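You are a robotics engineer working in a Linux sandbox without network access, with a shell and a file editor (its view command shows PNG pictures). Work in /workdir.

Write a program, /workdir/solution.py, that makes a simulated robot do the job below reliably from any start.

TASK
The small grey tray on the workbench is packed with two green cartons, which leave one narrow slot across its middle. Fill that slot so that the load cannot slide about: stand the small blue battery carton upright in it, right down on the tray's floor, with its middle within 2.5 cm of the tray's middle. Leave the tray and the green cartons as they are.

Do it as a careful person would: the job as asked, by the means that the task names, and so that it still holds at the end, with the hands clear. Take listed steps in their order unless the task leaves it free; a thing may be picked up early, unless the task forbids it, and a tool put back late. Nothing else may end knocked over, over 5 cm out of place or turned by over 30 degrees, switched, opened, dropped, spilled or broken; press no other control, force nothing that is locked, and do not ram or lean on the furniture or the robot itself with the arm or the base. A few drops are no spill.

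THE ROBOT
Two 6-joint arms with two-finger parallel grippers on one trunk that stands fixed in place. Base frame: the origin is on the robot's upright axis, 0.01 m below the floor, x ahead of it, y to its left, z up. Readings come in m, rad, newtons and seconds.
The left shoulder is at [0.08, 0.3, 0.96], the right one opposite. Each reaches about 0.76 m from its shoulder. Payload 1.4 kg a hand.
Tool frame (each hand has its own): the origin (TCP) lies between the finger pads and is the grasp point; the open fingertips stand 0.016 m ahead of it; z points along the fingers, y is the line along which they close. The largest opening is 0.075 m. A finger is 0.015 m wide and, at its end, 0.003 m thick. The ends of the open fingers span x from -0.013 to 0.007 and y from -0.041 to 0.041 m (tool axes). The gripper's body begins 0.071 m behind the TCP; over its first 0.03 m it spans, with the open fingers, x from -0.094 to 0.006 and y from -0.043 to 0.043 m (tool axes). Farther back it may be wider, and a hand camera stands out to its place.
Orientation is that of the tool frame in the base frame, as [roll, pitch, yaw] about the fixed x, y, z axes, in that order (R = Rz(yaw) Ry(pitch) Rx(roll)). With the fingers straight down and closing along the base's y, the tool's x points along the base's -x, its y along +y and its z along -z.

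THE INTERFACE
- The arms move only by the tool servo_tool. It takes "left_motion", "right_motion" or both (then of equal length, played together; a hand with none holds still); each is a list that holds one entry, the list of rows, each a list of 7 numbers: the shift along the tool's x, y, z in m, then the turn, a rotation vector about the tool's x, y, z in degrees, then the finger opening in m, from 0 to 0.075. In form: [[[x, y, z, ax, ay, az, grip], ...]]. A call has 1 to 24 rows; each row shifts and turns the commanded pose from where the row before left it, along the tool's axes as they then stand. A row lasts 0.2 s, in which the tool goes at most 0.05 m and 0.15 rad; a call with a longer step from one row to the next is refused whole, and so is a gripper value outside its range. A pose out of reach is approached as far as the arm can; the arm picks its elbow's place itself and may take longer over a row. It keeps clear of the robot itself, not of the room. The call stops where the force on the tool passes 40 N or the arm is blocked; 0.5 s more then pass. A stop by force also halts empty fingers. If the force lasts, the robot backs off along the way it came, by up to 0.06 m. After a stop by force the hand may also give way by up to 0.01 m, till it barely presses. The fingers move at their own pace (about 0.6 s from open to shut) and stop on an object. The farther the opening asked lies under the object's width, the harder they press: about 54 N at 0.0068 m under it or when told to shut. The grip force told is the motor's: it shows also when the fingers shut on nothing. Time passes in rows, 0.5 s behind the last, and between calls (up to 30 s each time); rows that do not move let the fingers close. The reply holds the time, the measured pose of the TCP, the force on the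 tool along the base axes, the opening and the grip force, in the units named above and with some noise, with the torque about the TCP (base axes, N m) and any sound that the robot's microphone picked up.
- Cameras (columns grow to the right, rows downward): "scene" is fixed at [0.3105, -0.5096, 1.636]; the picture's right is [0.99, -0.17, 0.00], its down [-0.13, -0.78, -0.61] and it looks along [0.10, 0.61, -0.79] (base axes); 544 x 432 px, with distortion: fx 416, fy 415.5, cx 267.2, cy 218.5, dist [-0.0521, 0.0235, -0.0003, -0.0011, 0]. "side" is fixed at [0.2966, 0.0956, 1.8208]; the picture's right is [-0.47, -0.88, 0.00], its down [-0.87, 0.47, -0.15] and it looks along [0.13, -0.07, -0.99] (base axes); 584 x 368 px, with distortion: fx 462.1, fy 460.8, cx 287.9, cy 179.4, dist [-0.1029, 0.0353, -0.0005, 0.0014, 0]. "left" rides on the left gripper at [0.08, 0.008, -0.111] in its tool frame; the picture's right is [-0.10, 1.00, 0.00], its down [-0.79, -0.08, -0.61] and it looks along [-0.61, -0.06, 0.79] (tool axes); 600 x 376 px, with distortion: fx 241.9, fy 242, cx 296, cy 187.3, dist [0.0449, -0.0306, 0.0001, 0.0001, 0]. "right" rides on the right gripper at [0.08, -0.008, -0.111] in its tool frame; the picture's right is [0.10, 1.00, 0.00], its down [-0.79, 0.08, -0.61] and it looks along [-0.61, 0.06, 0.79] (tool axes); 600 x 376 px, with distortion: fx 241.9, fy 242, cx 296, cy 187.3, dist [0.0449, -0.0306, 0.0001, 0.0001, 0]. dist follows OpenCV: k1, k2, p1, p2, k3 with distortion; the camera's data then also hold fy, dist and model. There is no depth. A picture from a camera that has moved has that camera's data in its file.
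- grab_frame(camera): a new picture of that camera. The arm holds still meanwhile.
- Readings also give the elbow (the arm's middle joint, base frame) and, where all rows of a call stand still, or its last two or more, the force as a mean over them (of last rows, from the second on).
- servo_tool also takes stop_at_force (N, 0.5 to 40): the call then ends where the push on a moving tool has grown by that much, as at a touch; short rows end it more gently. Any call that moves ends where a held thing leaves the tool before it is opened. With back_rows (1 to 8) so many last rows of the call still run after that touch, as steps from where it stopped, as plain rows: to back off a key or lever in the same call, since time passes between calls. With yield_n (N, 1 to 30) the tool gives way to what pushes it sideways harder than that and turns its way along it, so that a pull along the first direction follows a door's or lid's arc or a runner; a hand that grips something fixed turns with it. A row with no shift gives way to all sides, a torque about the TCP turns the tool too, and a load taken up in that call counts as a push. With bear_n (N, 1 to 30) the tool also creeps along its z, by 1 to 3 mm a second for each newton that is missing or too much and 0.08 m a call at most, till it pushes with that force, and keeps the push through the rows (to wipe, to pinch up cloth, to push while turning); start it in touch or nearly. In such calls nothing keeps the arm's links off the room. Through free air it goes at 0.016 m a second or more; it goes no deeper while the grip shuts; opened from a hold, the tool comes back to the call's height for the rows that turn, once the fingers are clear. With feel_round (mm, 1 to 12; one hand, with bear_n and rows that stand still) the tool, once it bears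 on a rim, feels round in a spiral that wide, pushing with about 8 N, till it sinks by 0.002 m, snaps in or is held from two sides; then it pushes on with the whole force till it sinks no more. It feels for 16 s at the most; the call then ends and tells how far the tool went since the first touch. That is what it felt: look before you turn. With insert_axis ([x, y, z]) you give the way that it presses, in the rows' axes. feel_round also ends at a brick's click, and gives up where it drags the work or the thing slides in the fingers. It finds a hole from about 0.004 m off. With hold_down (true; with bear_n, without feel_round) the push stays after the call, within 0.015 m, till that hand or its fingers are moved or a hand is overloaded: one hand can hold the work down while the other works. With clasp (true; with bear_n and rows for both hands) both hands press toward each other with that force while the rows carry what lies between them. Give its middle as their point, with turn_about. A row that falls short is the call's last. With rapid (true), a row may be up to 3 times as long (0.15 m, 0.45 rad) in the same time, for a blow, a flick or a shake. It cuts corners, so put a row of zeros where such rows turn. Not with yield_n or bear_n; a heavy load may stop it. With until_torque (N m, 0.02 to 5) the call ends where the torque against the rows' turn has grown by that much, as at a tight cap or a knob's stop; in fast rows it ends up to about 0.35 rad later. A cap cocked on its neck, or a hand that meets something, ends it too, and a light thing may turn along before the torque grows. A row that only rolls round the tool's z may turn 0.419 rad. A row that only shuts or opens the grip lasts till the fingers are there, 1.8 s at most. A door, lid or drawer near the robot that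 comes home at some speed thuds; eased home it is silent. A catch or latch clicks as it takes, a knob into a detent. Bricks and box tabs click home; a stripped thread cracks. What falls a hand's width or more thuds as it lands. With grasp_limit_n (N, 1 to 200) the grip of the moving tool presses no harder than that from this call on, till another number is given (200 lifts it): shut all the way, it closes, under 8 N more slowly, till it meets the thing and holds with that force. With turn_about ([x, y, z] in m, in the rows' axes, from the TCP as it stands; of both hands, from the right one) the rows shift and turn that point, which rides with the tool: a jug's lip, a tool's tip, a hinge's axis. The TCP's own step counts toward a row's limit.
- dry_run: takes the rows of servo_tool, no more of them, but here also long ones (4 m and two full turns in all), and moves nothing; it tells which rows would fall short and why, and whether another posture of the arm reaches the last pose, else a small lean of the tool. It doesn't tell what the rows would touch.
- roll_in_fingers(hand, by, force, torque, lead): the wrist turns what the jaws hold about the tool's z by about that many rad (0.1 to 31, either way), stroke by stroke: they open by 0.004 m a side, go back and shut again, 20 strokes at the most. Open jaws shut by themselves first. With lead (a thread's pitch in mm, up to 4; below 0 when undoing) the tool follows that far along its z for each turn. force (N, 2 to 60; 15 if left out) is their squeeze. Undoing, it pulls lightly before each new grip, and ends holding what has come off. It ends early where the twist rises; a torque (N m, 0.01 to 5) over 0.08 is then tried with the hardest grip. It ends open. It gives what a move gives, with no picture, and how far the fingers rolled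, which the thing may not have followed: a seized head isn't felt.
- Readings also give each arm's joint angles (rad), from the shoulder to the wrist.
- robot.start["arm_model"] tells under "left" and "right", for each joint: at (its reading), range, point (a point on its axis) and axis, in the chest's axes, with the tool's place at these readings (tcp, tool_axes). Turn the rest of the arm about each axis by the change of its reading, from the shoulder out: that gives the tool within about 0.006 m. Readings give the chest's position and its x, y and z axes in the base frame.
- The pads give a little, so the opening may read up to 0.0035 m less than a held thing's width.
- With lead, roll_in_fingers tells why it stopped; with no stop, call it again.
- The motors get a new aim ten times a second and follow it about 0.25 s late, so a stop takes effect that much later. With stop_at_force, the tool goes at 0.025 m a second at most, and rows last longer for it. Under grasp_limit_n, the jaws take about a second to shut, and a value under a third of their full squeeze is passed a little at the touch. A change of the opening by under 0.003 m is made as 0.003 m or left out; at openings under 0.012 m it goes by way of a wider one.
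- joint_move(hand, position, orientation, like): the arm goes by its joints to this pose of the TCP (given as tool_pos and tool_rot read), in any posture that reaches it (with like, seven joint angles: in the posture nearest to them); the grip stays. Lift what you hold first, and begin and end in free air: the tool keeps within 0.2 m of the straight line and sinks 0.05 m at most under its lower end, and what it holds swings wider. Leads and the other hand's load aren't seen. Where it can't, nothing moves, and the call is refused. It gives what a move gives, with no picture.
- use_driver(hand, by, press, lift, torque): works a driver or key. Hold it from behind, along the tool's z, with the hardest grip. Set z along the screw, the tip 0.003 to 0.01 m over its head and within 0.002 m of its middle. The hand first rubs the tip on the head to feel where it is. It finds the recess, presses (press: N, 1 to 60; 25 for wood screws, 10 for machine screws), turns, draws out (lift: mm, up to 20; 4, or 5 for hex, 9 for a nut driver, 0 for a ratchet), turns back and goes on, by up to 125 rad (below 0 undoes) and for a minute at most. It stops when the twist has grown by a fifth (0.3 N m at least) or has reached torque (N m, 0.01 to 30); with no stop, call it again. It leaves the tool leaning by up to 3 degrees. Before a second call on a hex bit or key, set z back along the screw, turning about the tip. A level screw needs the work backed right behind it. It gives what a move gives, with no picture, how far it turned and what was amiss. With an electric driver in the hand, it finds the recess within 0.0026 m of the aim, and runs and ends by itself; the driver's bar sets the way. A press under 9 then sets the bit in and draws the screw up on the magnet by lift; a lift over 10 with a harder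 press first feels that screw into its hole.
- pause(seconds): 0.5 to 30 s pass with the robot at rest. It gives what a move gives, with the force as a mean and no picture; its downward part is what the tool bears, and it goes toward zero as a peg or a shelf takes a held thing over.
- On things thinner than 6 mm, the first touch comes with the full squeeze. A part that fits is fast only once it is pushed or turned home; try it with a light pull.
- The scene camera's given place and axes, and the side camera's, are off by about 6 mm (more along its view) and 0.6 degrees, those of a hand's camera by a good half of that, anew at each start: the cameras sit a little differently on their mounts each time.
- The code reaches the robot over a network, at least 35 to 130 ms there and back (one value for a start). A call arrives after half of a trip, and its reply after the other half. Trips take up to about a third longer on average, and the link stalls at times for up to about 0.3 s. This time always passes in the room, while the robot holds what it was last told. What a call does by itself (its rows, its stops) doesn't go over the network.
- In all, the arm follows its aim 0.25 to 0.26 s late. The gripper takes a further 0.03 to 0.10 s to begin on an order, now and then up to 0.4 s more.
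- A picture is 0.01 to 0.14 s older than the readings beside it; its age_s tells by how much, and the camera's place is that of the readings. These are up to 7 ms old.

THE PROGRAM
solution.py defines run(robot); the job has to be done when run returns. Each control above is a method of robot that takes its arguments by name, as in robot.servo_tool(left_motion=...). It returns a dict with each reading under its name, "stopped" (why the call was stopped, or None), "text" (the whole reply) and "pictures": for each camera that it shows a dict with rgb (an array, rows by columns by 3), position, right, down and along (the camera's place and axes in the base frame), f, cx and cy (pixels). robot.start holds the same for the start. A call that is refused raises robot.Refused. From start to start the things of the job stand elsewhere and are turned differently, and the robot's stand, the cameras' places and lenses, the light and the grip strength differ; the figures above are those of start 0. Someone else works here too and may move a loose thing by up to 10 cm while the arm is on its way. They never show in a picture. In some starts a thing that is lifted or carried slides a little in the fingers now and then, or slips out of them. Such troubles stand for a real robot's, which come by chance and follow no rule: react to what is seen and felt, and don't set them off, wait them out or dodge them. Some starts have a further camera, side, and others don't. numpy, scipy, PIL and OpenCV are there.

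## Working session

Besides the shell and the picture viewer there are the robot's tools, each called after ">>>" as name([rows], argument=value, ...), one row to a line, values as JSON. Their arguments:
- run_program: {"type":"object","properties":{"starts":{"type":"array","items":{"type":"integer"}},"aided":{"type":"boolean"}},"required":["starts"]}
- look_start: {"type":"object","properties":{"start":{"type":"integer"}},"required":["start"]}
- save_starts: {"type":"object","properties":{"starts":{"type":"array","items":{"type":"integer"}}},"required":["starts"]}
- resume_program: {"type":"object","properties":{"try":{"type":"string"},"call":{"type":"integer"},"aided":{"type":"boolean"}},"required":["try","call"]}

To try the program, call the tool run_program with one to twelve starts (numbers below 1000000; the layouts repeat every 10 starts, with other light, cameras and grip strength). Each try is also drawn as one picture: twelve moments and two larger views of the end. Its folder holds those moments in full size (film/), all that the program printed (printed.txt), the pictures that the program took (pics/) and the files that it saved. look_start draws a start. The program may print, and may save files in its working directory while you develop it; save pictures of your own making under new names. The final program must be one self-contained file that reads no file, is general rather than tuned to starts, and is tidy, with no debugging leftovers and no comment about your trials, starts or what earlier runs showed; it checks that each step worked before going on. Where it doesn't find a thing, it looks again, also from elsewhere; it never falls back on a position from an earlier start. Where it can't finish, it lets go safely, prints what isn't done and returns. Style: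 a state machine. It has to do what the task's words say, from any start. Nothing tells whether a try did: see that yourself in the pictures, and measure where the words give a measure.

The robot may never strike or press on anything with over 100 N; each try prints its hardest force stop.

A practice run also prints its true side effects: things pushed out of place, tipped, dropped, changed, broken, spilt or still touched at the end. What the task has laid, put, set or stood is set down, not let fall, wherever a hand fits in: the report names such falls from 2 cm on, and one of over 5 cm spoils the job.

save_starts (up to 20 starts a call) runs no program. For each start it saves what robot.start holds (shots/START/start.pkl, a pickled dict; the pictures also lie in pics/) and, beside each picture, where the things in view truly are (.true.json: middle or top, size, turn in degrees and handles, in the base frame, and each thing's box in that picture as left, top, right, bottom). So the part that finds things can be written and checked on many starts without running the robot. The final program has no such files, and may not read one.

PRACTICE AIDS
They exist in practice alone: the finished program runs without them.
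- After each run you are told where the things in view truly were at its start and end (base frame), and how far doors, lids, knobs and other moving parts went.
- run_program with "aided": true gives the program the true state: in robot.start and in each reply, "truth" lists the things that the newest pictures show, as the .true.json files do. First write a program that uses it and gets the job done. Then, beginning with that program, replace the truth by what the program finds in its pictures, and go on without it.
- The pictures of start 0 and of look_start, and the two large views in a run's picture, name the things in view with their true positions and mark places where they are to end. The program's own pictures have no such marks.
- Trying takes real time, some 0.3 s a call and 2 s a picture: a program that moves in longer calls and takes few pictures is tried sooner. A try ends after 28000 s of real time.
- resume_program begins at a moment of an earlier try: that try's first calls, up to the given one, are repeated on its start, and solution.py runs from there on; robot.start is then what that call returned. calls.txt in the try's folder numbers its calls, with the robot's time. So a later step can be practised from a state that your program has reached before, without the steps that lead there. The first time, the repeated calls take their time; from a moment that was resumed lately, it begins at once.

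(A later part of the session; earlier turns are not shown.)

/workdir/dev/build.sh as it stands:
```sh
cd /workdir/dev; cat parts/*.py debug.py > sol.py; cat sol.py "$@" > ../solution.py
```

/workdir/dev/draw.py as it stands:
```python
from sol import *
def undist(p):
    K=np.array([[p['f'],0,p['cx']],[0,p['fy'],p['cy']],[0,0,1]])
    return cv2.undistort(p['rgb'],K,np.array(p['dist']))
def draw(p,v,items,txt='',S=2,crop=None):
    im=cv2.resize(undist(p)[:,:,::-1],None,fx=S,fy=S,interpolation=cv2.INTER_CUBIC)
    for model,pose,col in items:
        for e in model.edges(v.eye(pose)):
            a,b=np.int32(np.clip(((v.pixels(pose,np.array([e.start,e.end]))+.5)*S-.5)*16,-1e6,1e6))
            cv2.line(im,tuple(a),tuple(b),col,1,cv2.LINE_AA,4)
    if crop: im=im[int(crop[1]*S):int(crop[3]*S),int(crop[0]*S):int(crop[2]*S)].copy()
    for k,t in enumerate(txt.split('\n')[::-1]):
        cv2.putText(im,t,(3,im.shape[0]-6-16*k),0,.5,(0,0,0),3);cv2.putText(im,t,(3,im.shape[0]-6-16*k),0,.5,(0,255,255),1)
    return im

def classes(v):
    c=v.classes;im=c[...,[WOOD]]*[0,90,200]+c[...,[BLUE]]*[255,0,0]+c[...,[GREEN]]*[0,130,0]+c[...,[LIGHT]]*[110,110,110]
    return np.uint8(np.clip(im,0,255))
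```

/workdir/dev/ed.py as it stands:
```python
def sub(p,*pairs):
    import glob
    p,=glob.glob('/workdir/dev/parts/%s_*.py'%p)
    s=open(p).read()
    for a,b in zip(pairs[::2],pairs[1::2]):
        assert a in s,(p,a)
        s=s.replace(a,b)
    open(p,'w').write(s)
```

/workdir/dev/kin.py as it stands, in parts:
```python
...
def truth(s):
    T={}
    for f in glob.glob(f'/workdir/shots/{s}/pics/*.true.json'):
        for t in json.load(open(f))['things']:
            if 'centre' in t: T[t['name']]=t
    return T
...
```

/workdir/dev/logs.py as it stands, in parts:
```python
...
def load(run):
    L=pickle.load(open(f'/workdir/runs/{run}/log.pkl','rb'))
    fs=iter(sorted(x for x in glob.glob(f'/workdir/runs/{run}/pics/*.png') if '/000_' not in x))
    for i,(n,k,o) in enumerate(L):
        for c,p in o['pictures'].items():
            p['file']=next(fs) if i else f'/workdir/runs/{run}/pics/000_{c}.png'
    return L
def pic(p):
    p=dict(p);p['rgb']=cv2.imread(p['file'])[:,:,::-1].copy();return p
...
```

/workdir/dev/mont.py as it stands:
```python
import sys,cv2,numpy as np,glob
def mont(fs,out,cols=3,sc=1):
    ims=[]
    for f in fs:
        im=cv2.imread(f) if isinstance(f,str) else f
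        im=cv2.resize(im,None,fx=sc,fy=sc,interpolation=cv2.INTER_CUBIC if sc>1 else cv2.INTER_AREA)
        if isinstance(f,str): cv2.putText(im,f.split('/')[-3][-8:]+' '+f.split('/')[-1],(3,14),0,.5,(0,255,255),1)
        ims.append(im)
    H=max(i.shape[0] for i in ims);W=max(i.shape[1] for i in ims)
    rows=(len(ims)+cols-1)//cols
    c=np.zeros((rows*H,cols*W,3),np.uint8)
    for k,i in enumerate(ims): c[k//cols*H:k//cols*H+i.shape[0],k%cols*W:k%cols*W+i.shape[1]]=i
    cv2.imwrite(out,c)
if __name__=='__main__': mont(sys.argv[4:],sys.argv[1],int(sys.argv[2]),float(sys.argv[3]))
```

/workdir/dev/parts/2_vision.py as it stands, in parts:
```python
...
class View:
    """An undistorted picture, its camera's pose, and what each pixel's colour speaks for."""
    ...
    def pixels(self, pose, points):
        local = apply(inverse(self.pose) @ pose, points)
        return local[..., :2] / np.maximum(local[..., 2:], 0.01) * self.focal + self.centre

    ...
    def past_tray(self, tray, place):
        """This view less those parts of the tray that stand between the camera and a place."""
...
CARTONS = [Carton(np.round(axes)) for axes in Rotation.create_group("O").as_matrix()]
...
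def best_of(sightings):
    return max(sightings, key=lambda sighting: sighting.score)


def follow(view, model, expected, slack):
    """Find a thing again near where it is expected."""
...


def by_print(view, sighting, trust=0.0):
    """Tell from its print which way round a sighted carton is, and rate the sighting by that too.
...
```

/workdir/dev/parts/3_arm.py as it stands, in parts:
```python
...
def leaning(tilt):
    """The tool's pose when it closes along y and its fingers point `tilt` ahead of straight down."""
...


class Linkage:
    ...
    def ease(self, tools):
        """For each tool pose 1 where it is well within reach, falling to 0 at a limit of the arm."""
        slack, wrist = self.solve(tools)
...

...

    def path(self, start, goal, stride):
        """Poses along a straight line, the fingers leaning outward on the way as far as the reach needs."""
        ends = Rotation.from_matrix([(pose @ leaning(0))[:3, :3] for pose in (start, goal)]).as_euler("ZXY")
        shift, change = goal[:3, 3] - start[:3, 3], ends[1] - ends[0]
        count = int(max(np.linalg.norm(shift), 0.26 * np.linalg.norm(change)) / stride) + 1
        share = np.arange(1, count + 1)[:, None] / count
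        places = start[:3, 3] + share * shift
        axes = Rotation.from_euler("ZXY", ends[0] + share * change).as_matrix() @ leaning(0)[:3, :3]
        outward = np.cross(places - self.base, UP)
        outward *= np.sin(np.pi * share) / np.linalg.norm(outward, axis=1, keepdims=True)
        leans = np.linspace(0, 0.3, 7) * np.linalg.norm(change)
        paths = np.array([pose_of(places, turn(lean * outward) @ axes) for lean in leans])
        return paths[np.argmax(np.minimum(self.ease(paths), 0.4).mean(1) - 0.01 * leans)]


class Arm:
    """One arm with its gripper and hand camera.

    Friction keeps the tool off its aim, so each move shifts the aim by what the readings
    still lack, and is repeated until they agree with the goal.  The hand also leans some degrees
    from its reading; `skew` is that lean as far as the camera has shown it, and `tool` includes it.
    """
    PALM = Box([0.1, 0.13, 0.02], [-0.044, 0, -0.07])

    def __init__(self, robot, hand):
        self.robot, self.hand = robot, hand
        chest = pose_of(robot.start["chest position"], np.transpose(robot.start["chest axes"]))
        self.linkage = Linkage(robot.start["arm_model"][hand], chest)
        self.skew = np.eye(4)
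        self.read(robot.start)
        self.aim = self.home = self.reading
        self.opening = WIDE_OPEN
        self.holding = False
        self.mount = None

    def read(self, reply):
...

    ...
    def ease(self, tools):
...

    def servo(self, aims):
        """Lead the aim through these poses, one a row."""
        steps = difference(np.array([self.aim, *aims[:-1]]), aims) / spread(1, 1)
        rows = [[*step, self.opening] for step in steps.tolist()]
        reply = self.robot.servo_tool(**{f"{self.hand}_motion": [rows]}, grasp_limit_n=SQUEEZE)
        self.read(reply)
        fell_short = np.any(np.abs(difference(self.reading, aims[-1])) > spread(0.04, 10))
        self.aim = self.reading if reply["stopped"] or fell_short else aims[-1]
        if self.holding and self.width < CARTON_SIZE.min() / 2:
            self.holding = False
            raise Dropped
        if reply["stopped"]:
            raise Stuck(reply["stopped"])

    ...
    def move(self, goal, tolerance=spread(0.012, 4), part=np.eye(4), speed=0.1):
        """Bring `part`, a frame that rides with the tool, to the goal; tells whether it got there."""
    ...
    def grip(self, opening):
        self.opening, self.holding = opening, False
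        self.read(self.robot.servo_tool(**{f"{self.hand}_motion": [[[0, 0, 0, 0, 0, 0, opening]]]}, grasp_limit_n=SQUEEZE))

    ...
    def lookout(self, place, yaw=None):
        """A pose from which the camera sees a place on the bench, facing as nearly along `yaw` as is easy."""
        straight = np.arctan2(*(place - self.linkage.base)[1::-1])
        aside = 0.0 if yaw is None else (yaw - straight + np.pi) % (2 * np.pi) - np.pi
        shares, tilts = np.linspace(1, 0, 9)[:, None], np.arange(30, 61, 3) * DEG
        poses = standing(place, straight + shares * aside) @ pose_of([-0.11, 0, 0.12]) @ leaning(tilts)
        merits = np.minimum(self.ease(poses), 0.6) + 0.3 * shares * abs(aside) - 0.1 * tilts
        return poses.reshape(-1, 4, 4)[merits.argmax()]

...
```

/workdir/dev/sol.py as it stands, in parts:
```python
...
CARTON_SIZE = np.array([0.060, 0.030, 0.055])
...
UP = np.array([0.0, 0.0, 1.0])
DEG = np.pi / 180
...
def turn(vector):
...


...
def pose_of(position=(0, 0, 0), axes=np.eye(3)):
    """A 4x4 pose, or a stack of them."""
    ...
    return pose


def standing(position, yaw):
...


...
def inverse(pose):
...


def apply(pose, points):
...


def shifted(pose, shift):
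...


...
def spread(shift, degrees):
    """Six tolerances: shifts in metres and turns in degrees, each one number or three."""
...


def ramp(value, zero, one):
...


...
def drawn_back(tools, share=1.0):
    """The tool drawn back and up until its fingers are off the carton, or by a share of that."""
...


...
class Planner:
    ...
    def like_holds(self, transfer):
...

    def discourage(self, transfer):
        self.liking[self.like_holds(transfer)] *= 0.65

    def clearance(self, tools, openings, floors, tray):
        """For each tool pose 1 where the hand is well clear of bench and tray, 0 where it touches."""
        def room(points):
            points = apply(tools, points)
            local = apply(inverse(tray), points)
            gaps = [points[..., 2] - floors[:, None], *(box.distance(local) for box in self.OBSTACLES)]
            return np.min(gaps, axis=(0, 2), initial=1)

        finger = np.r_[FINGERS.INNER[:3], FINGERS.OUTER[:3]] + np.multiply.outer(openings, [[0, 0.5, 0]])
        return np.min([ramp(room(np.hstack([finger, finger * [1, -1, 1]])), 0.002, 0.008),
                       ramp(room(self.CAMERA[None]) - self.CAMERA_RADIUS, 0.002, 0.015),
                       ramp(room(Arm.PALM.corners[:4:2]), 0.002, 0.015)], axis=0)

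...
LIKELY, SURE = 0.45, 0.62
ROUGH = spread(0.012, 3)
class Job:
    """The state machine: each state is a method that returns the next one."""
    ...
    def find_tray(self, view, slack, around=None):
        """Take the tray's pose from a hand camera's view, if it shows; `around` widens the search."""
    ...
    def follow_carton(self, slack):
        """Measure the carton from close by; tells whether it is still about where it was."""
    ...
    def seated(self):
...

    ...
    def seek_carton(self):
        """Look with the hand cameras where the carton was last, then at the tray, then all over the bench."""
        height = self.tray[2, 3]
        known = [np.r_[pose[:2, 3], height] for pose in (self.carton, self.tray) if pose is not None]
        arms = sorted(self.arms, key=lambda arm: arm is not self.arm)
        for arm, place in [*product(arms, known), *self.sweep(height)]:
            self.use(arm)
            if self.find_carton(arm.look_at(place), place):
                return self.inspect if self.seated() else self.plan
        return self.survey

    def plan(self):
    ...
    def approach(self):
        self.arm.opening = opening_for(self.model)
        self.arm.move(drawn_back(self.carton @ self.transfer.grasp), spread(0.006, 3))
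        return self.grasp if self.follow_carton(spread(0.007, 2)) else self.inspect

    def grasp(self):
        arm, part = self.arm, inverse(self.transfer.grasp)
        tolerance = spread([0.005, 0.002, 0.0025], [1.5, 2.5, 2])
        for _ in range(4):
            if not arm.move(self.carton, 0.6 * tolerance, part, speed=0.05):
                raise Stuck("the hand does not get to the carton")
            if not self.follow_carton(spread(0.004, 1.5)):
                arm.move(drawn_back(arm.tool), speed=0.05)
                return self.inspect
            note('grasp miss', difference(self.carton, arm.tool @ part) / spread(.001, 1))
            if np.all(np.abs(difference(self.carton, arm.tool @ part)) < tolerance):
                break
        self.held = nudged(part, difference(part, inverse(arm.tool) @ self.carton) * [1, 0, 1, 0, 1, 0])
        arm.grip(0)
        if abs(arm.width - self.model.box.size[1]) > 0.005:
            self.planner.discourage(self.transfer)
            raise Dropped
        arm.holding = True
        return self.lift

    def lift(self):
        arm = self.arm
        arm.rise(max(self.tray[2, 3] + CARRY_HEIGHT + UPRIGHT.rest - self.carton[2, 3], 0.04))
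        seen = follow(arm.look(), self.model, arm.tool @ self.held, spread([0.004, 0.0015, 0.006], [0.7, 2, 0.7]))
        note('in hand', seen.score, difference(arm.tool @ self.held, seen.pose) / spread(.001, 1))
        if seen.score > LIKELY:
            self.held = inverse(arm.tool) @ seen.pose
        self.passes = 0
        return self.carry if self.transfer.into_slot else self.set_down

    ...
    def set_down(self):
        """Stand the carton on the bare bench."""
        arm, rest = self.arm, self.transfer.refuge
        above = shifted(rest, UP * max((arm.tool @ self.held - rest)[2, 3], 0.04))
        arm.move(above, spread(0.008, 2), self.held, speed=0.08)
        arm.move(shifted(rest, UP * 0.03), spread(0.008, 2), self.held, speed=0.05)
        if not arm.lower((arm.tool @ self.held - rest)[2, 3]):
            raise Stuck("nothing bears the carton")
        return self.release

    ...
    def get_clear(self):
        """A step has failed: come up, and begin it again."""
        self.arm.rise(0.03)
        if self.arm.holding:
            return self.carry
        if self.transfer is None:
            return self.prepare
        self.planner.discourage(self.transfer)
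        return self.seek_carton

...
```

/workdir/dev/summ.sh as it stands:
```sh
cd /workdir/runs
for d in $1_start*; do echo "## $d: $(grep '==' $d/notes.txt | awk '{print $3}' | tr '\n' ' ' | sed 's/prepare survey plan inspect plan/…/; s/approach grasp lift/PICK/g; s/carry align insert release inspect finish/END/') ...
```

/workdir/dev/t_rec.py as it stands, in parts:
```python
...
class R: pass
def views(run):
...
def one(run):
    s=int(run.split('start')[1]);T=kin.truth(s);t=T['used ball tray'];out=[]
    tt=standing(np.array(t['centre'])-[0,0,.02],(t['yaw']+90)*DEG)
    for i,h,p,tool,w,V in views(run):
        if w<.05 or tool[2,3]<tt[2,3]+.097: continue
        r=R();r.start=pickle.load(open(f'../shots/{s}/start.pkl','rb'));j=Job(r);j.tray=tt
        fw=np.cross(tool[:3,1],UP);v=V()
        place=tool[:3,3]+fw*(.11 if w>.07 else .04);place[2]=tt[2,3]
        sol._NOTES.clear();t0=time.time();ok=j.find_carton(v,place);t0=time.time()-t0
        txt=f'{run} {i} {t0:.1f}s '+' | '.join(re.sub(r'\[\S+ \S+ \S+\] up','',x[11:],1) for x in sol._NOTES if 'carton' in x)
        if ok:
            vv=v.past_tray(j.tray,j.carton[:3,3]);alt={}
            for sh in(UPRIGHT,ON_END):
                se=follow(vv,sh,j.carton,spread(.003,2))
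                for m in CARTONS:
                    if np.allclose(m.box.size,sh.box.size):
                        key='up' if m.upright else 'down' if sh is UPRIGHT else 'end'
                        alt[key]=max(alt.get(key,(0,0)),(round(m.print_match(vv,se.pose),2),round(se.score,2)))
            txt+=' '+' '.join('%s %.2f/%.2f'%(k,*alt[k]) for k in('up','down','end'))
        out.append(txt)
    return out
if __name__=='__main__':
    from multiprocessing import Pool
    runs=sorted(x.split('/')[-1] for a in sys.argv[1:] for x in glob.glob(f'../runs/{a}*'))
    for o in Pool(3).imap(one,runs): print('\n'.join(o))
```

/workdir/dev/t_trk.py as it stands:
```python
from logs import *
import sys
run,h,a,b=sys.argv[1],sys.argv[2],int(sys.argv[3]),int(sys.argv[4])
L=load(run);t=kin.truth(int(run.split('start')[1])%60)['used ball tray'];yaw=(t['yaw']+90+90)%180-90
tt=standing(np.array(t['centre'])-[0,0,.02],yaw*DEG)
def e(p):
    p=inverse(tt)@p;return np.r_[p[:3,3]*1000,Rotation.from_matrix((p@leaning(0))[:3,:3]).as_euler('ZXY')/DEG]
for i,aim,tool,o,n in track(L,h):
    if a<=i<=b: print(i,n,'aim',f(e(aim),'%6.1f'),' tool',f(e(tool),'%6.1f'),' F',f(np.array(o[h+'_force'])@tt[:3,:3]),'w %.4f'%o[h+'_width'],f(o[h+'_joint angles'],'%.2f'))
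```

```bash
cd /workdir/dev && sh summ.sh 014; sed -n '/FAULT/,$p' ../runs/014_start57/notes.txt | grep -E " plan | carton |lower|in hand|follow" | cut -c1-125 | sed -E 's/(\.[0-9][0-9])[0-9]/\1/g' | head -70
```

```text
## 014_start51: … approach inspect plan inspect plan PICK carry let_go seek_carton plan inspect plan PICK END  aligns 5
 32 DROPPED [0.499 -0.047 0.995]
## 014_start52: … PICK carry let_go seek_carton plan inspect plan PICK set_down release inspect plan inspect plan PICK set_down release inspect plan inspect plan PICK END  aligns 8
 22 DROPPED [0.517 -0.068 1.018]
## 014_start53: … approach inspect plan inspect plan PICK carry let_go seek_carton plan inspect plan PICK set_down release inspect plan inspect plan PICK END  aligns 4
 36 DROPPED [0.481 -0.191 1.018]
## 014_start55: … PICK get_clear let_go seek_carton plan inspect plan PICK carry let_go seek_carton plan PICK set_down release inspect plan inspect plan PICK set_down release inspect plan PICK END  aligns 5
 33 STUCK stopped in row 6 (left hand): the held thing left the tool; the commanded pose is now the 
 34 DROPPED [0.600 -0.036 0.991]
 64 DROPPED [0.613 -0.016 0.992]
## 014_start57: … PICK carry let_go seek_carton plan inspect plan approach grasp inspect plan approach grasp inspect plan approach grasp inspect plan approach grasp inspect plan approach grasp inspect plan PICK set_down release inspect plan PICK set_down release inspect get_clear seek_carton plan inspect plan PICK END  aligns 5
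 29 DROPPED [0.545 0.103 1.008]
150 STUCK row 1 steps farther than a row can; nothing moved
168 SLID 0.47 0.84 [0.5 0.1 -4.5 0.0 -2.8 -0.0]
170 SLID 0.46 0.82 [0.3 -0.0 -2.7 0.0 -1.2 -0.0]
176 SLID 0.28 0.71 [1.0 -0.0 -4.7 0.0 -3.1 -0.0]
184 SLID 0.15 0.73 [-2.8 -0.1 1.6 0.0 5.4 0.0]
## 014_start58: … PICK carry let_go seek_carton plan inspect plan PICK END  aligns 5
 33 DROPPED [0.529 0.028 1.001]
 31 carton 0.55 [559.7 141.8 868.9] up [0.00 -1.00 0.01] yaw 12.85
 31 carton 0.10 [554.8 107.8 1007.1] up [0.05 0.30 0.95] yaw -7.36
 31 carton 0.92 [558.6 142.4 869.6] up [-0.00 -1.00 -0.00] yaw 12.71
 31 carton 0.82 [558.6 142.4 869.6] up [-0.00 -1.00 -0.00] yaw 12.55
 31 plan left 34.00 18.00 [55.0 60.0 30.0] value 0.06 end 950 [0.59 0.12 0.87] [0.00 -1.00 0.00] 10
 33 carton 0.21 [556.8 105.0 846.4] up [0.16 0.97 0.14] yaw 174.37
 33 carton 0.68 [550.7 149.0 865.6] up [-0.00 -1.00 0.00] yaw -77.67
 33 carton 0.46 [550.9 148.3 865.5] up [-0.00 -1.00 0.02] yaw 12.14
 33 carton 0.52 [550.4 147.2 858.5] up [-0.09 -0.80 0.58] yaw 22.65
 33 plan left 34.00 18.00 [55.0 60.0 30.0] value 0.08 end 944 [0.58 0.12 0.86] [0.00 -1.00 0.00] 10
 35 follow 0.82 [7.0 2.3 1.8 0.1 1.2 -0.1]
 40 follow 0.48 [1.6 0.9 1.5 0.2 -0.6 0.1]
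 42 follow 0.45 [-0.2 -0.3 -0.2 0.0 -0.4 0.5]
 46 carton 0.19 [554.8 118.8 859.3] up [0.09 0.98 0.17] yaw -179.21
 46 carton 0.79 [552.4 144.9 868.6] up [0.00 -1.00 0.01] yaw -77.53
 46 carton 0.60 [552.2 145.5 868.8] up [0.00 -1.00 0.00] yaw 12.50
 46 carton 0.52 [554.4 117.3 857.5] up [-0.10 -0.70 0.70] yaw -0.80
 46 plan left 38.00 18.00 [55.0 60.0 30.0] value 0.10 end 772 [0.50 0.06 0.87] [0.00 0.00 1.00] 9
 49 follow 0.99 [3.8 2.7 0.3 0.3 -0.1 -0.1]
 51 follow 0.19 [1.3 -0.5 -0.4 0.0 -0.2 0.3]
 55 carton 0.19 [561.0 100.6 845.0] up [-0.12 0.98 0.14] yaw 28.13
 55 carton 0.67 [551.6 147.9 866.1] up [0.00 -1.00 0.01] yaw -77.31
 55 carton 0.47 [551.6 148.0 866.0] up [-0.00 -1.00 0.01] yaw 12.69
 55 carton 0.47 [553.8 119.3 854.9] up [-0.11 0.71 -0.69] yaw -0.26
 55 plan left 38.00 18.00 [55.0 60.0 30.0] value 0.08 end 1066 [0.48 0.36 0.87] [0.00 0.00 1.00] 10
 57 follow 0.79 [5.5 2.1 2.9 0.3 0.9 -0.4]
 62 follow 0.21 [1.4 0.9 -0.2 0.0 -0.2 0.3]
 66 carton 0.23 [559.9 112.1 851.6] up [-0.08 0.98 0.17] yaw 25.24
 66 carton 0.74 [551.4 147.6 866.8] up [-0.00 -1.00 0.02] yaw -77.34
 66 carton 0.52 [551.3 148.0 866.8] up [-0.00 -1.00 0.01] yaw 12.60
 66 carton 0.45 [546.6 158.5 865.2] up [-0.79 0.52 0.30] yaw 48.45
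 66 plan left 38.00 18.00 [55.0 60.0 30.0] value 0.11 end 1066 [0.48 0.36 0.87] [0.00 0.00 1.00] 10
 70 follow 0.92 [4.4 2.4 1.5 0.2 -0.4 -0.1]
 73 follow 0.21 [2.8 0.2 0.5 0.1 -0.2 0.2]
 78 carton 0.22 [561.5 100.0 848.9] up [-0.10 0.98 0.12] yaw 28.87
 78 carton 0.78 [551.1 146.1 869.1] up [0.00 -1.00 0.01] yaw -76.44
 78 carton 0.54 [551.0 146.4 869.0] up [0.00 -1.00 0.00] yaw 13.59
 78 carton 0.52 [550.7 147.9 868.9] up [0.01 -0.99 -0.04] yaw 14.06
 78 plan left 38.00 18.00 [55.0 60.0 30.0] value 0.11 end 958 [0.48 0.36 0.87] [0.00 0.00 1.00] 9
 82 follow 0.90 [2.4 2.9 -0.0 0.4 -0.9 0.1]
 86 follow 0.15 [2.9 -1.2 -0.3 0.1 -0.2 0.0]
 90 carton 0.20 [558.4 106.2 848.5] up [-0.17 0.97 0.13] yaw 36.05
 90 carton 0.79 [550.5 149.4 867.5] up [0.00 -1.00 0.00] yaw -76.24
 90 carton 0.56 [550.6 149.1 867.3] up [-0.00 -1.00 0.00] yaw 13.48
 90 carton 0.47 [553.2 123.4 856.7] up [-0.10 -0.67 0.72] yaw 1.62
 90 plan left 30.00 18.00 [55.0 60.0 30.0] value 0.08 end 824 [0.50 0.06 0.86] [0.00 -1.00 0.00] 10
 94 follow 0.97 [5.8 2.4 0.6 -0.2 1.6 -0.3]
 99 follow 0.59 [2.6 -0.6 0.2 -0.1 -0.9 0.1]
104 follow 0.65 [-0.1 0.1 0.4 0.2 -0.1 0.1]
107 in hand 0.87 [-0.6 0.2 1.7 0.3 -2.2 -0.1]
110 lower 31.04 2.40
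111 lower 19.44 4.27
112 lower 12.04 3.53
113 lower 8.34 2.10
114 lower 3.44 6.20
115 lower 2.64 5.80
121 carton 0.41 [507.2 -11.8 831.2] up [0.01 0.98 0.14] yaw 22.81
121 carton 0.84 [493.9 61.2 869.6] up [-0.04 -0.99 0.03] yaw -70.37
121 plan left 42.00 18.00 [55.0 60.0 30.0] value 0.33 end 664 [0.50 0.00 0.87] [0.00 0.00 1.00] 9
124 follow 0.80 [3.8 1.1 2.1 0.4 -0.5 -1.0]
129 follow 0.64 [-0.1 2.7 0.5 0.1 -0.7 0.2]
134 follow 0.61 [-1.4 1.6 0.7 0.1 0.1 0.0]
137 in hand 0.66 [0.4 0.1 0.1 0.2 -0.2 0.2]
143 lower 30.08 1.10
144 lower 17.18 9.71
145 lower 16.58 8.65
154 carton 0.82 [514.2 -4.3 882.9] up [0.00 -0.01 1.00] yaw 122.97
154 carton 0.79 [513.6 -3.9 883.3] up [0.00 -0.01 1.00] yaw 123.31
154 plan left 34.00 18.00 [60.0 30.0 55.0] value 0.98 end 1 [0.55 0.23 0.88] [0.00 -0.00 1.00] 9
156 carton 0.84 [512.4 -0.4 881.0] up [-0.00 0.00 1.00] yaw 121.69
```

View /workdir/runs/014_start55/film.png

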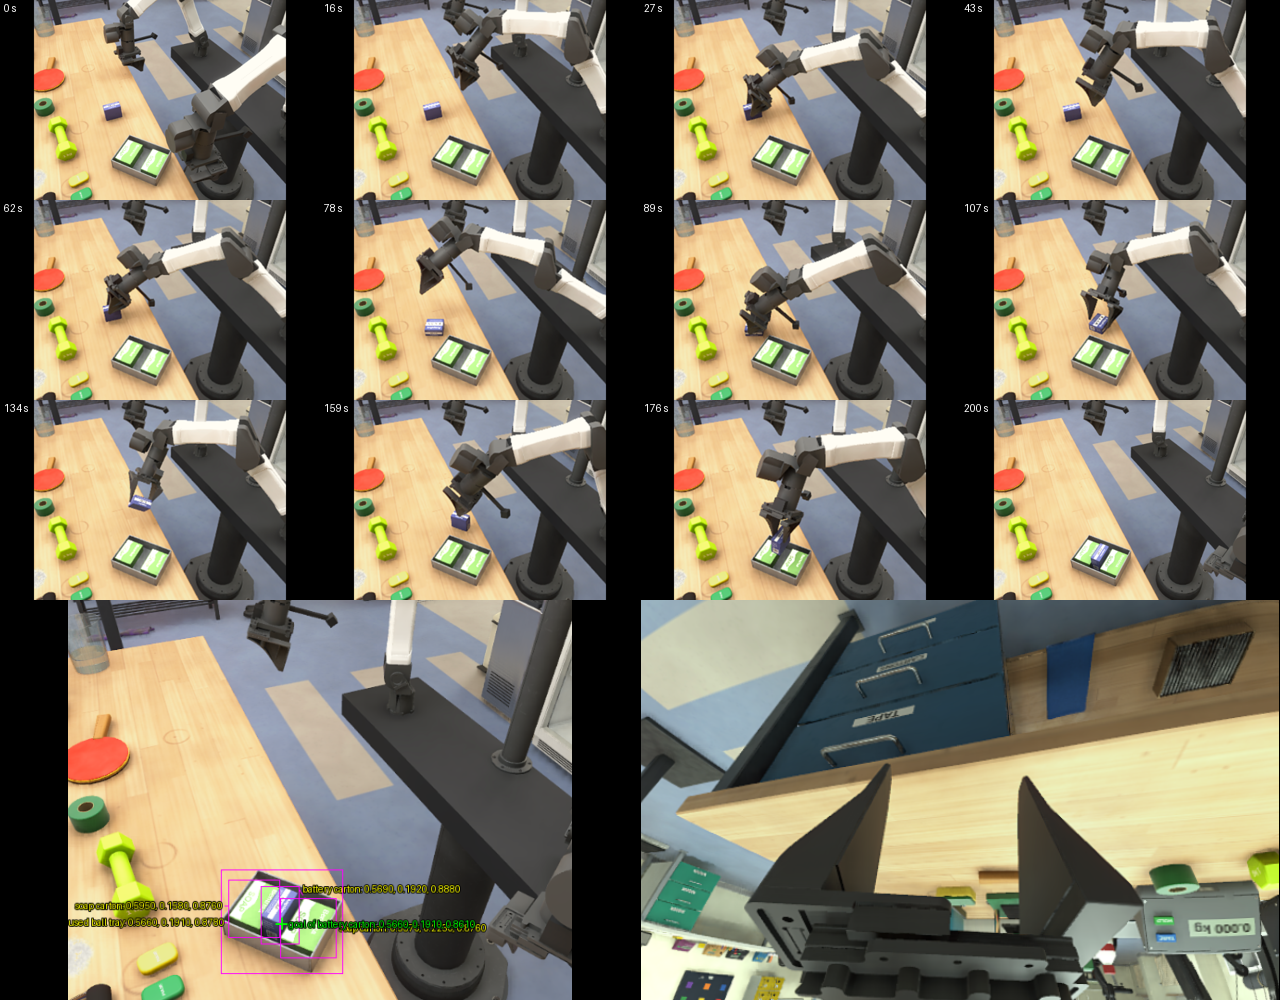

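```bash
cd /workdir/dev && cat > t_cls.py <<'EOF'
from t_rec import *
from draw import classes,undist
ims=[]
for a in sys.argv[1:]:
    run,idx=a.split(':');idx=list(map(int,idx.split(',')))
    for i,h,p,tool,w,V in views(run):
        if i in idx: v=V();ims+=[undist(pic(p))[:,:,::-1],classes(v)]
mont(ims,'/tmp/a.png',4,.75)
EOF
python3 t_cls.py 014_start57:33,51,168,184; python3 t_trk.py 014_start57 left 140 153;  sed -n '/^16[0-9]/,/^18[5-9]/p' ../runs/014_start57/notes.txt | grep -vE "edges|skew" | cut -c1-90
```

```text
140 1 aim  204.6 -165.6   96.5  -86.1    2.1   49.5  tool  204.2 -165.4   83.5  -85.8    0.9   47.8  F   5.9   1.1  -1.1 w 0.0598 0.91 0.94 0.00 0.98 1.10 2.40 -1.71
141 4 aim  204.6 -165.6   63.1  -86.1    2.1   49.5  tool  205.7 -166.5   65.4  -85.8    2.6   48.1  F   1.4   0.9   1.8 w 0.0598 0.92 0.94 0.00 1.06 0.99 2.40 -1.71
142 2 aim  204.6 -165.6   47.8  -86.0    0.7   49.3  tool  204.4 -166.8   50.2  -85.9    1.0   47.9  F  -0.2   0.5   0.5 w 0.0598 0.92 0.96 0.00 1.07 0.98 2.40 -1.71
143 3 aim  204.6 -165.6   33.8  -86.0    0.7   49.3  tool  205.8 -166.3   37.3  -85.9    1.1   47.9  F  -2.7   0.1  -0.1 w 0.0598 0.92 0.99 0.00 1.08 0.95 2.40 -1.71
144 3 aim  204.6 -165.6   23.5  -86.0    0.7   49.3  tool  206.4 -164.8   36.7  -85.8    1.6   49.1  F  -1.6   0.2   1.8 w 0.0598 0.92 0.99 0.00 1.09 0.93 2.42 -1.71
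145 2 aim  204.6 -165.6   13.6  -86.0    0.7   49.3  tool  206.8 -163.3   35.4  -85.7    1.7   50.7  F  -1.4  -1.3   4.9 w 0.0598 0.92 1.00 0.00 1.09 0.91 2.45 -1.71
146 3 aim  204.6 -165.6   31.9  -86.0    0.7   49.3  tool  206.2 -164.3   36.1  -85.9    1.0   50.5  F   1.2  -0.1  -0.5 w 0.0598 0.92 1.00 0.00 1.09 0.92 2.45 -1.72
147 1 aim  204.6 -165.6   31.9  -86.0    0.7   49.3  tool  204.8 -164.7   34.9  -85.9    0.4   50.0  F  -5.6   0.1  -0.7 w 0.0747 0.92 1.00 0.00 1.09 0.94 2.44 -1.72
148 3 aim  204.6 -165.6   61.9  -86.0    0.7   49.3  tool  203.1 -164.6   54.9  -85.9   -0.8   49.7  F   1.9   0.4  -3.6 w 0.0747 0.92 0.98 0.00 1.04 1.02 2.44 -1.72
149 5 aim  211.0 -190.1  106.1  -86.0    0.7   49.3  tool  209.8 -187.9  103.1  -85.9   -0.4   49.5  F  -6.2   0.8  -3.1 w 0.0747 0.96 0.99 0.00 0.83 1.27 2.43 -1.64
150 24 aim  259.0 -163.3  117.2   30.4  -20.0  -72.5  tool  215.8 -187.5  112.8  -69.8   18.6   45.5  F  -5.2   0.2   1.7 w 0.0747 0.96 1.22 0.00 0.31 1.52 2.41 -1.25
151 3 aim  235.1 -172.2  101.4   30.4  -20.0  -72.5  tool  213.8 -186.8  115.9  -69.8   18.3   45.5  F   1.1   0.2  -0.4 w 0.0747 0.95 1.22 0.00 0.30 1.54 2.41 -1.25
152 3 aim  213.6 -180.1   87.2   30.4  -20.0  -72.5  tool  212.6 -187.4  119.6  -69.8   18.3   45.4  F  -0.1  -0.5  -1.6 w 0.0747 0.95 1.21 0.00 0.30 1.54 2.41 -1.25
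153 22 aim  255.3 -279.1   92.2 -111.6  -59.3  114.8  tool  105.2 -203.5  118.4   27.2    6.9  -30.4  F  -4.6  -3.2  -2.9 w 0.0747 0.65 0.27 0.00 1.60 0.74 1.70 -0.03
163 follow 0.92 [-0.4 0.8 0.9 -0.1 -0.1 0.0]
163 grasp miss [0.6 -0.7 -1.7 0.2 0.0 0.3]
164 == lift
166 in hand 1.00 [0.2 -0.0 -0.1 -0.1 -0.1 0.1]
166 == carry
168 SLID 0.47 0.84 [0.5 0.1 -4.5 0.0 -2.8 -0.0]
168 tray 1.03 [-15.7 0.8 -4.2 1.4 2.3 -1.1]
169 == align
170 SLID 0.46 0.82 [0.3 -0.0 -2.7 0.0 -1.2 -0.0]
170    ALIGN [2.8 2.3 52.5 -0.5 0.0 -0.6] gap 22.37 room -0.63
172    ALIGN [0.5 1.7 47.7 -0.9 0.6 -0.2] gap 17.18 room 0.22
174    ALIGN [-1.2 -0.2 39.3 -1.3 1.5 -0.3] gap 8.16 room 1.66
176 SLID 0.28 0.71 [1.0 -0.0 -4.7 0.0 -3.1 -0.0]
176    ALIGN [-0.0 -0.7 28.2 -1.6 1.8 -0.3] gap -3.17 room 1.16
178    ALIGN [1.7 1.1 21.7 -1.5 2.2 -0.4] gap -9.84 room 0.69
178 == insert
179 lower 21.68 -1.59
180 lower 7.08 0.40
181 lower 0.48 4.20
182 lower -2.32 6.00
184 SLID 0.15 0.73 [-2.8 -0.1 1.6 0.0 5.4 0.0]
184    INSERT True [4.2 0.4 0.9 -1.3 1.3 -0.6]
184 == release
187 == inspect
```

View /tmp/a.png

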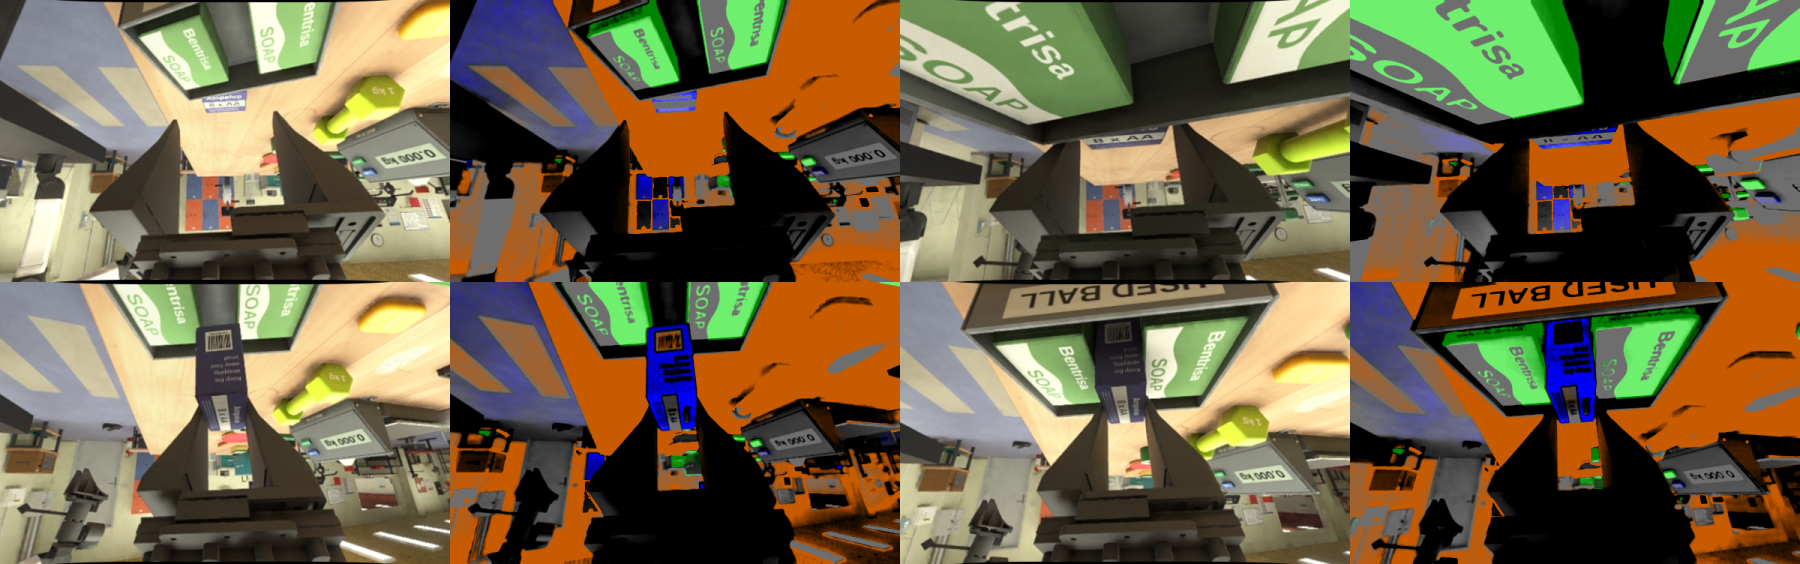

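```bash
cd /workdir/runs; for d in $(ls | sort -t t -k3.2 | awk '{print substr($0,length($0),1), $0}' | sort | cut -d' ' -f2); do [ -f $d/notes.txt ] && grep -q "== lift" $d/notes.txt && echo -n "$d D$(( $(grep -c DROPPED $d/notes.txt) - $(grep -c FAULT $d/notes.txt) )) S$(grep -c SLID $d/notes.txt) | "; done | fold -w 200; echo; cd ../dev; python3 t_trk.py 013_start45 left 19 23;  python3 t_trk.py 013_start49 right 18 23; python3 - <<'EOF'
from logs import *
for r,ii in(('013_start45',(21,22,23)),('013_start49',(20,21,22))):
    L=load(r)
    for i in ii: print(r,i,{k:v for k,v in L[i][2].items() if 'grip' in k or 'sound' in k or k=='time'}, L[i][2]['text'][:150].replace('\n',' '))
EOF
```

```text
007_start20 D0 S0 | 009_start30 D1 S1 | 012_start30 D0 S0 | 013_start40 D0 S0 | 007_start21 D0 S0 | 008_start21 D1 S3 | 009_start31 D0 S1 | 013_start41 D0 S0 | 014_start51 D0 S0 | 009_start32 D3 S0 | 
013_start42 D0 S0 | 014_start52 D0 S0 | 009_start33 D0 S0 | 010_start33 D0 S0 | 011_start33 D0 S0 | 013_start43 D0 S0 | 014_start53 D0 S0 | 009_start34 D0 S3 | 011_start34 D0 S0 | 013_start44 D0 S1 | 
007_start25 D0 S0 | 008_start25 D0 S4 | 009_start35 D1 S3 | 012_start35 D2 S0 | 013_start45 D1 S0 | 014_start55 D1 S0 | 009_start36 D0 S0 | 010_start36 D0 S0 | 013_start46 D0 S0 | 008_start27 D0 S0 | 
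009_start37 D0 S0 | 012_start37 D0 S0 | 013_start47 D0 S0 | 014_start57 D0 S4 | 009_start38 D0 S1 | 010_start48 D0 S0 | 013_start48 D0 S0 | 014_start58 D0 S0 | 008_start29 D0 S0 | 009_start39 D0 S2 | 
012_start39 D2 S1 | 013_start49 D1 S0 | 
19 1 aim -125.7 -195.1   55.7  -40.9   -2.0  -56.2  tool -124.4 -193.6   44.5  -41.1   -1.2  -55.3  F   1.1  -3.3  -1.4 w 0.0570 0.66 0.95 0.00 0.99 0.34 2.09 0.43
21 1 aim -125.7 -195.1   55.7  -40.9   -2.0  -56.2  tool -124.9 -194.7   45.8  -41.1   -1.4  -55.7  F   0.7  -1.6   0.0 w 0.0297 0.67 0.95 0.00 0.99 0.33 2.09 0.43
22 6 aim -124.5 -193.7  101.8  -41.0   -0.9  -55.0  tool -124.5 -193.7  101.8  -41.0   -0.9  -55.0  F   0.9  -3.4   1.3 w 0.0182 0.66 0.96 0.00 0.75 0.58 2.09 0.43
23 3 aim -124.5 -193.7  131.8  -41.0   -0.9  -55.0  tool -123.9 -194.2  135.8  -41.0   -1.3  -55.6  F  -2.1  13.6  -3.8 w 0.0003 0.66 1.00 0.00 0.54 0.74 2.09 0.43
18 1 aim -157.1  -86.4   60.1  -72.1   -1.9  -58.8  tool -157.2  -83.7   53.1  -72.1   -2.0  -58.2  F   0.6   0.3  -2.8 w 0.0560 0.45 0.60 0.00 1.61 -0.05 1.92 0.19
20 1 aim -157.1  -86.4   60.1  -72.1   -1.9  -58.8  tool -157.3  -84.0   53.3  -72.1   -2.0  -58.2  F   3.0  -2.8  -0.4 w 0.0298 0.45 0.60 0.00 1.61 -0.05 1.92 0.19
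21 6 aim -155.7  -85.9  128.2  -72.1   -1.9  -58.8  tool -157.1  -82.3  109.8  -71.8   -2.8  -56.5  F   3.9  -4.5  -1.6 w 0.0301 0.45 0.55 0.00 1.45 0.21 1.92 0.19
22 1 aim -155.0  -85.7  122.1  -71.9   -2.3  -57.5  tool -155.0  -85.7  122.1  -71.9   -2.3  -57.5  F   0.4  -1.6   1.6 w 0.0000 0.45 0.55 0.00 1.42 0.22 1.92 0.19
23 6 aim -218.8    3.3  125.0  -54.4   -0.8  -30.2  tool -217.2    4.2  116.4  -54.5   -0.8  -29.3  F   2.8  -3.1  -1.2 w 0.0747 0.37 0.45 0.00 1.33 0.85 1.59 0.01
013_start45 21 {'time': 25.8, 'left_grip_force': 16.1, 'right_grip_force': 0.1} time: 25.8 left_tool_pos: [0.5985, -0.0369, 0.9018] left_tool_rot: [-3.098, 0.972, -3.107] left_force: [1.6, -0.7, 0.0] left_mean force: [2.3, -1.25, 
013_start45 22 {'time': 27.7, 'left_grip_force': 0.0, 'right_grip_force': 0.0} time: 27.7 left_tool_pos: [0.5981, -0.0359, 0.9578] left_tool_rot: [-3.114, 0.96, -3.119] left_force: [2.9, -2.0, 1.3] left_moment: [-0.03, 0.05, -0.0
013_start45 23 {'time': 28.9, 'left_grip_force': 0.1, 'right_grip_force': 0.1} time: 28.9 left_tool_pos: [0.5989, -0.0359, 0.9918] left_tool_rot: [-3.1, 0.97, -3.107] left_force: [-10.5, 8.9, -3.8] left_moment: [0.0, -0.07, 0.02]
013_start49 20 {'time': 26.5, 'left_grip_force': 0.1, 'right_grip_force': 16.7} time: 26.5 left_tool_pos: [0.3243, 0.4422, 0.9866] left_tool_rot: [3.138, 0.269, -2.648] left_force: [1.3, -0.9, 0.1] left_mean force: [1.41, 0.03, 0.
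013_start49 21 {'time': 28.5, 'left_grip_force': 0.0, 'right_grip_force': 0.4} time: 28.5 left_tool_pos: [0.3243, 0.4422, 0.9866] left_tool_rot: [3.138, 0.269, -2.648] left_force: [1.2, -0.4, 0.7] left_moment: [0.02, 0.01, 0.0] l
013_start49 22 {'time': 30.2, 'left_grip_force': 0.1, 'right_grip_force': 0.1} time: 30.2 left_tool_pos: [0.3244, 0.4419, 0.9864] left_tool_rot: [3.137, 0.269, -2.649] left_force: [-0.8, -0.2, -0.1] left_moment: [-0.01, 0.02, 0.0
```

```bash
cd /workdir/dev && python3 - <<'EOF'
from ed import sub
s=open('parts/3_arm.py').read()
old=s[s.index('    def path(self'):s.index('class Arm:')]
sub(3,old,'''    def heading(self, place):
        return np.arctan2(place[1] - self.base[1], place[0] - self.base[0])

    def path(self, start, goal, stride):
        """Poses along a straight line; turntable and wrist turn evenly, the hand pitching up where the reach needs it."""
        ends = []
        for pose in (start, goal):
            heading = self.heading(apply(pose, self.hub)[0])
            wrist = Rotation.from_matrix(turn(-heading * UP) @ (pose @ leaning(0))[:3, :3]).as_euler("YXZ")
            ends.append(np.r_[pose[:3, 3], heading, wrist])
        change = np.abs(ends[1] - ends[0])
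        pitches = np.linspace(0, 0.3 * change[5], 7)
        count = int(max(np.linalg.norm(change[:3]), 0.19 * (change[3:].sum() + np.pi * pitches[-1])) / stride) + 1
        steps = np.linspace(*ends, count + 1)[1:]
        hump = np.outer(np.sin(np.linspace(0, np.pi, count + 1)[1:]), [-1, 0, 0])
        wrists = [Rotation.from_euler("YXZ", steps[:, 4:] + pitch * hump).as_matrix() for pitch in pitches]
        paths = standing(steps[:, :3], steps[:, 3]) @ pose_of(axes=wrists) @ leaning(0)
        return paths[np.argmax(np.minimum(self.ease(paths), 0.4).mean(1) - 0.01 * pitches)]


''',"straight = np.arctan2(*(place - self.linkage.base)[1::-1])","straight = self.linkage.heading(place)",
'''        if self.holding and self.width < CARTON_SIZE.min() / 2:
            self.holding = False
''','''        if self.width < self.load_width - 0.006:
            self.load_width = 0.0
''','''        self.holding = False
''','''        self.load_width = 0.0
''','self.opening, self.holding = opening, False','self.opening, self.load_width = opening, 0.0')
sub(4,'''        """For each tool pose 1 where the hand is well clear of bench and tray, 0 where it touches."""
''','''        """For each tool pose 1 where hand and camera's sight are well clear of bench and tray, 0 where it touches."""
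''','''                       ramp(room(Arm.PALM.corners[:4:2]), 0.002, 0.015)], axis=0)''',
'''                       ramp(room(Arm.PALM.corners[:4:2]), 0.002, 0.015),
                       ramp(room(np.linspace([0.01, 0, 0], self.CAMERA, 8)), -0.004, 0.01)], axis=0)''')
sub(5,'arm.holding = True','arm.load_width = arm.width','self.arm.holding','self.arm.load_width',
'''            if not self.follow_carton(spread(0.004, 1.5)):
                arm.move(drawn_back(arm.tool), speed=0.05)
                return self.inspect
''','''            self.follow_carton(spread(0.004, 1.5))
''','''        return self.grasp if self.follow_carton(spread(0.007, 2)) else self.inspect
''','''        if self.follow_carton(spread(0.007, 2)):
            return self.grasp
        self.planner.discourage(self.transfer, 0.85)
        return self.inspect
''','''        if seen.score > LIKELY:
            self.held = inverse(arm.tool) @ seen.pose
        self.passes = 0
''','''        if seen.score < 0.35:
            return self.set_down
        self.held, self.passes = inverse(arm.tool) @ seen.pose, 0
''','UP * 0.03), spread(0.008, 2)','UP * 0.035), spread(0.008, 2)',
'''        return self.inspect

    def finish''','''        return self.inspect if self.seated() else self.seek_carton

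    def finish''')
sub(4,'''    def discourage(self, transfer):
        self.liking[self.like_holds(transfer)] *= 0.65''','''    def discourage(self, transfer, factor=0.65):
        self.liking[self.like_holds(transfer)] *= factor''')
EOF
sh build.sh; cat > t_face.py <<'EOF'
from t_rec import *
def one(run):
    s=int(run.split('start')[1]);t=kin.truth(s)['used ball tray'];out=[]
    tt=standing(np.array(t['centre'])-[0,0,.02],(t['yaw']+90)*DEG)
    N=open(f'../runs/{run}/notes.txt').read()
    for i,h,p,tool,w,V in views(run):
        c=re.findall(r'(?m)^ *%d carton (\S+) \[(.*?)\] up \[(.*?)\] yaw (\S+)'%i,N)
        if not c: continue
        sc,pos,up,yaw=max(c,key=lambda x:float(x[0]));pos=np.array(pos.split(),float)/1000;up=np.round(np.array(up.split(),float))
        if float(sc)<.45: continue
        if run=='013_start43': up=UP
        r=R();r.start=pickle.load(open(f'../shots/{s}/start.pkl','rb'));j=Job(r);j.tray=tt;j.arm.reading=tool;v=V()
        j.find_tray(v,ROUGH,(.05,.05,.02));vv=v.past_tray(j.tray,pos)
        shapes={tuple(m.box.size):m for m in CARTONS if np.allclose(np.abs(m.body[2,:3]),np.abs(up))}
        se=best_of(by_print(vv,follow(vv,m,standing(pos,float(yaw)*DEG),ROUGH)) for m in shapes.values())
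        alts=[follow(vv,m,shifted(se.pose,UP*(se.model.rest-m.rest)),spread(.006,2)) for m in {tuple(m.box.size):m for m in CARTONS if np.abs(m.box.size-se.model.box.size).max()<.006}.values()]
        out.append(dict(run=run,i=i,p=p,pose=vv.pose,seen=vv.seen,up=up,best=(CARTONS.index(se.model),se.pose),alts=[(CARTONS.index(a.model),a.pose,a.score) for a in alts]))
    return out
if __name__=='__main__':
    from multiprocessing import Pool
    runs=sorted(x.split('/')[-1] for a in sys.argv[1:] for x in glob.glob(f'../runs/{a}*'))
    D=sum(Pool(2).map(one,runs),[]);pickle.dump(D,open('/tmp/faces.pkl','wb'));print(len(D))
    from draw import undist
    ims=[]
    for d in D:
        v=View(pic(d['p']),d['pose']);c=v.pixels(d['best'][1],np.zeros((1,3)))[0]
        im=cv2.resize(cv2.getRectSubPix(undist(pic(d['p'])),(84,84),tuple(c))[::-1,::-1,::-1],None,fx=1.7,fy=1.7,interpolation=cv2.INTER_CUBIC)
        cv2.putText(im,d['run'][-2:]+':%d '%d['i']+str(d['up'].astype(int)),(1,10),0,.35,(0,0,255));ims.append(im)
    mont(ims,'/tmp/a.png',12,1)
EOF
python3 t_face.py 012 013 014
```

```text
89
```

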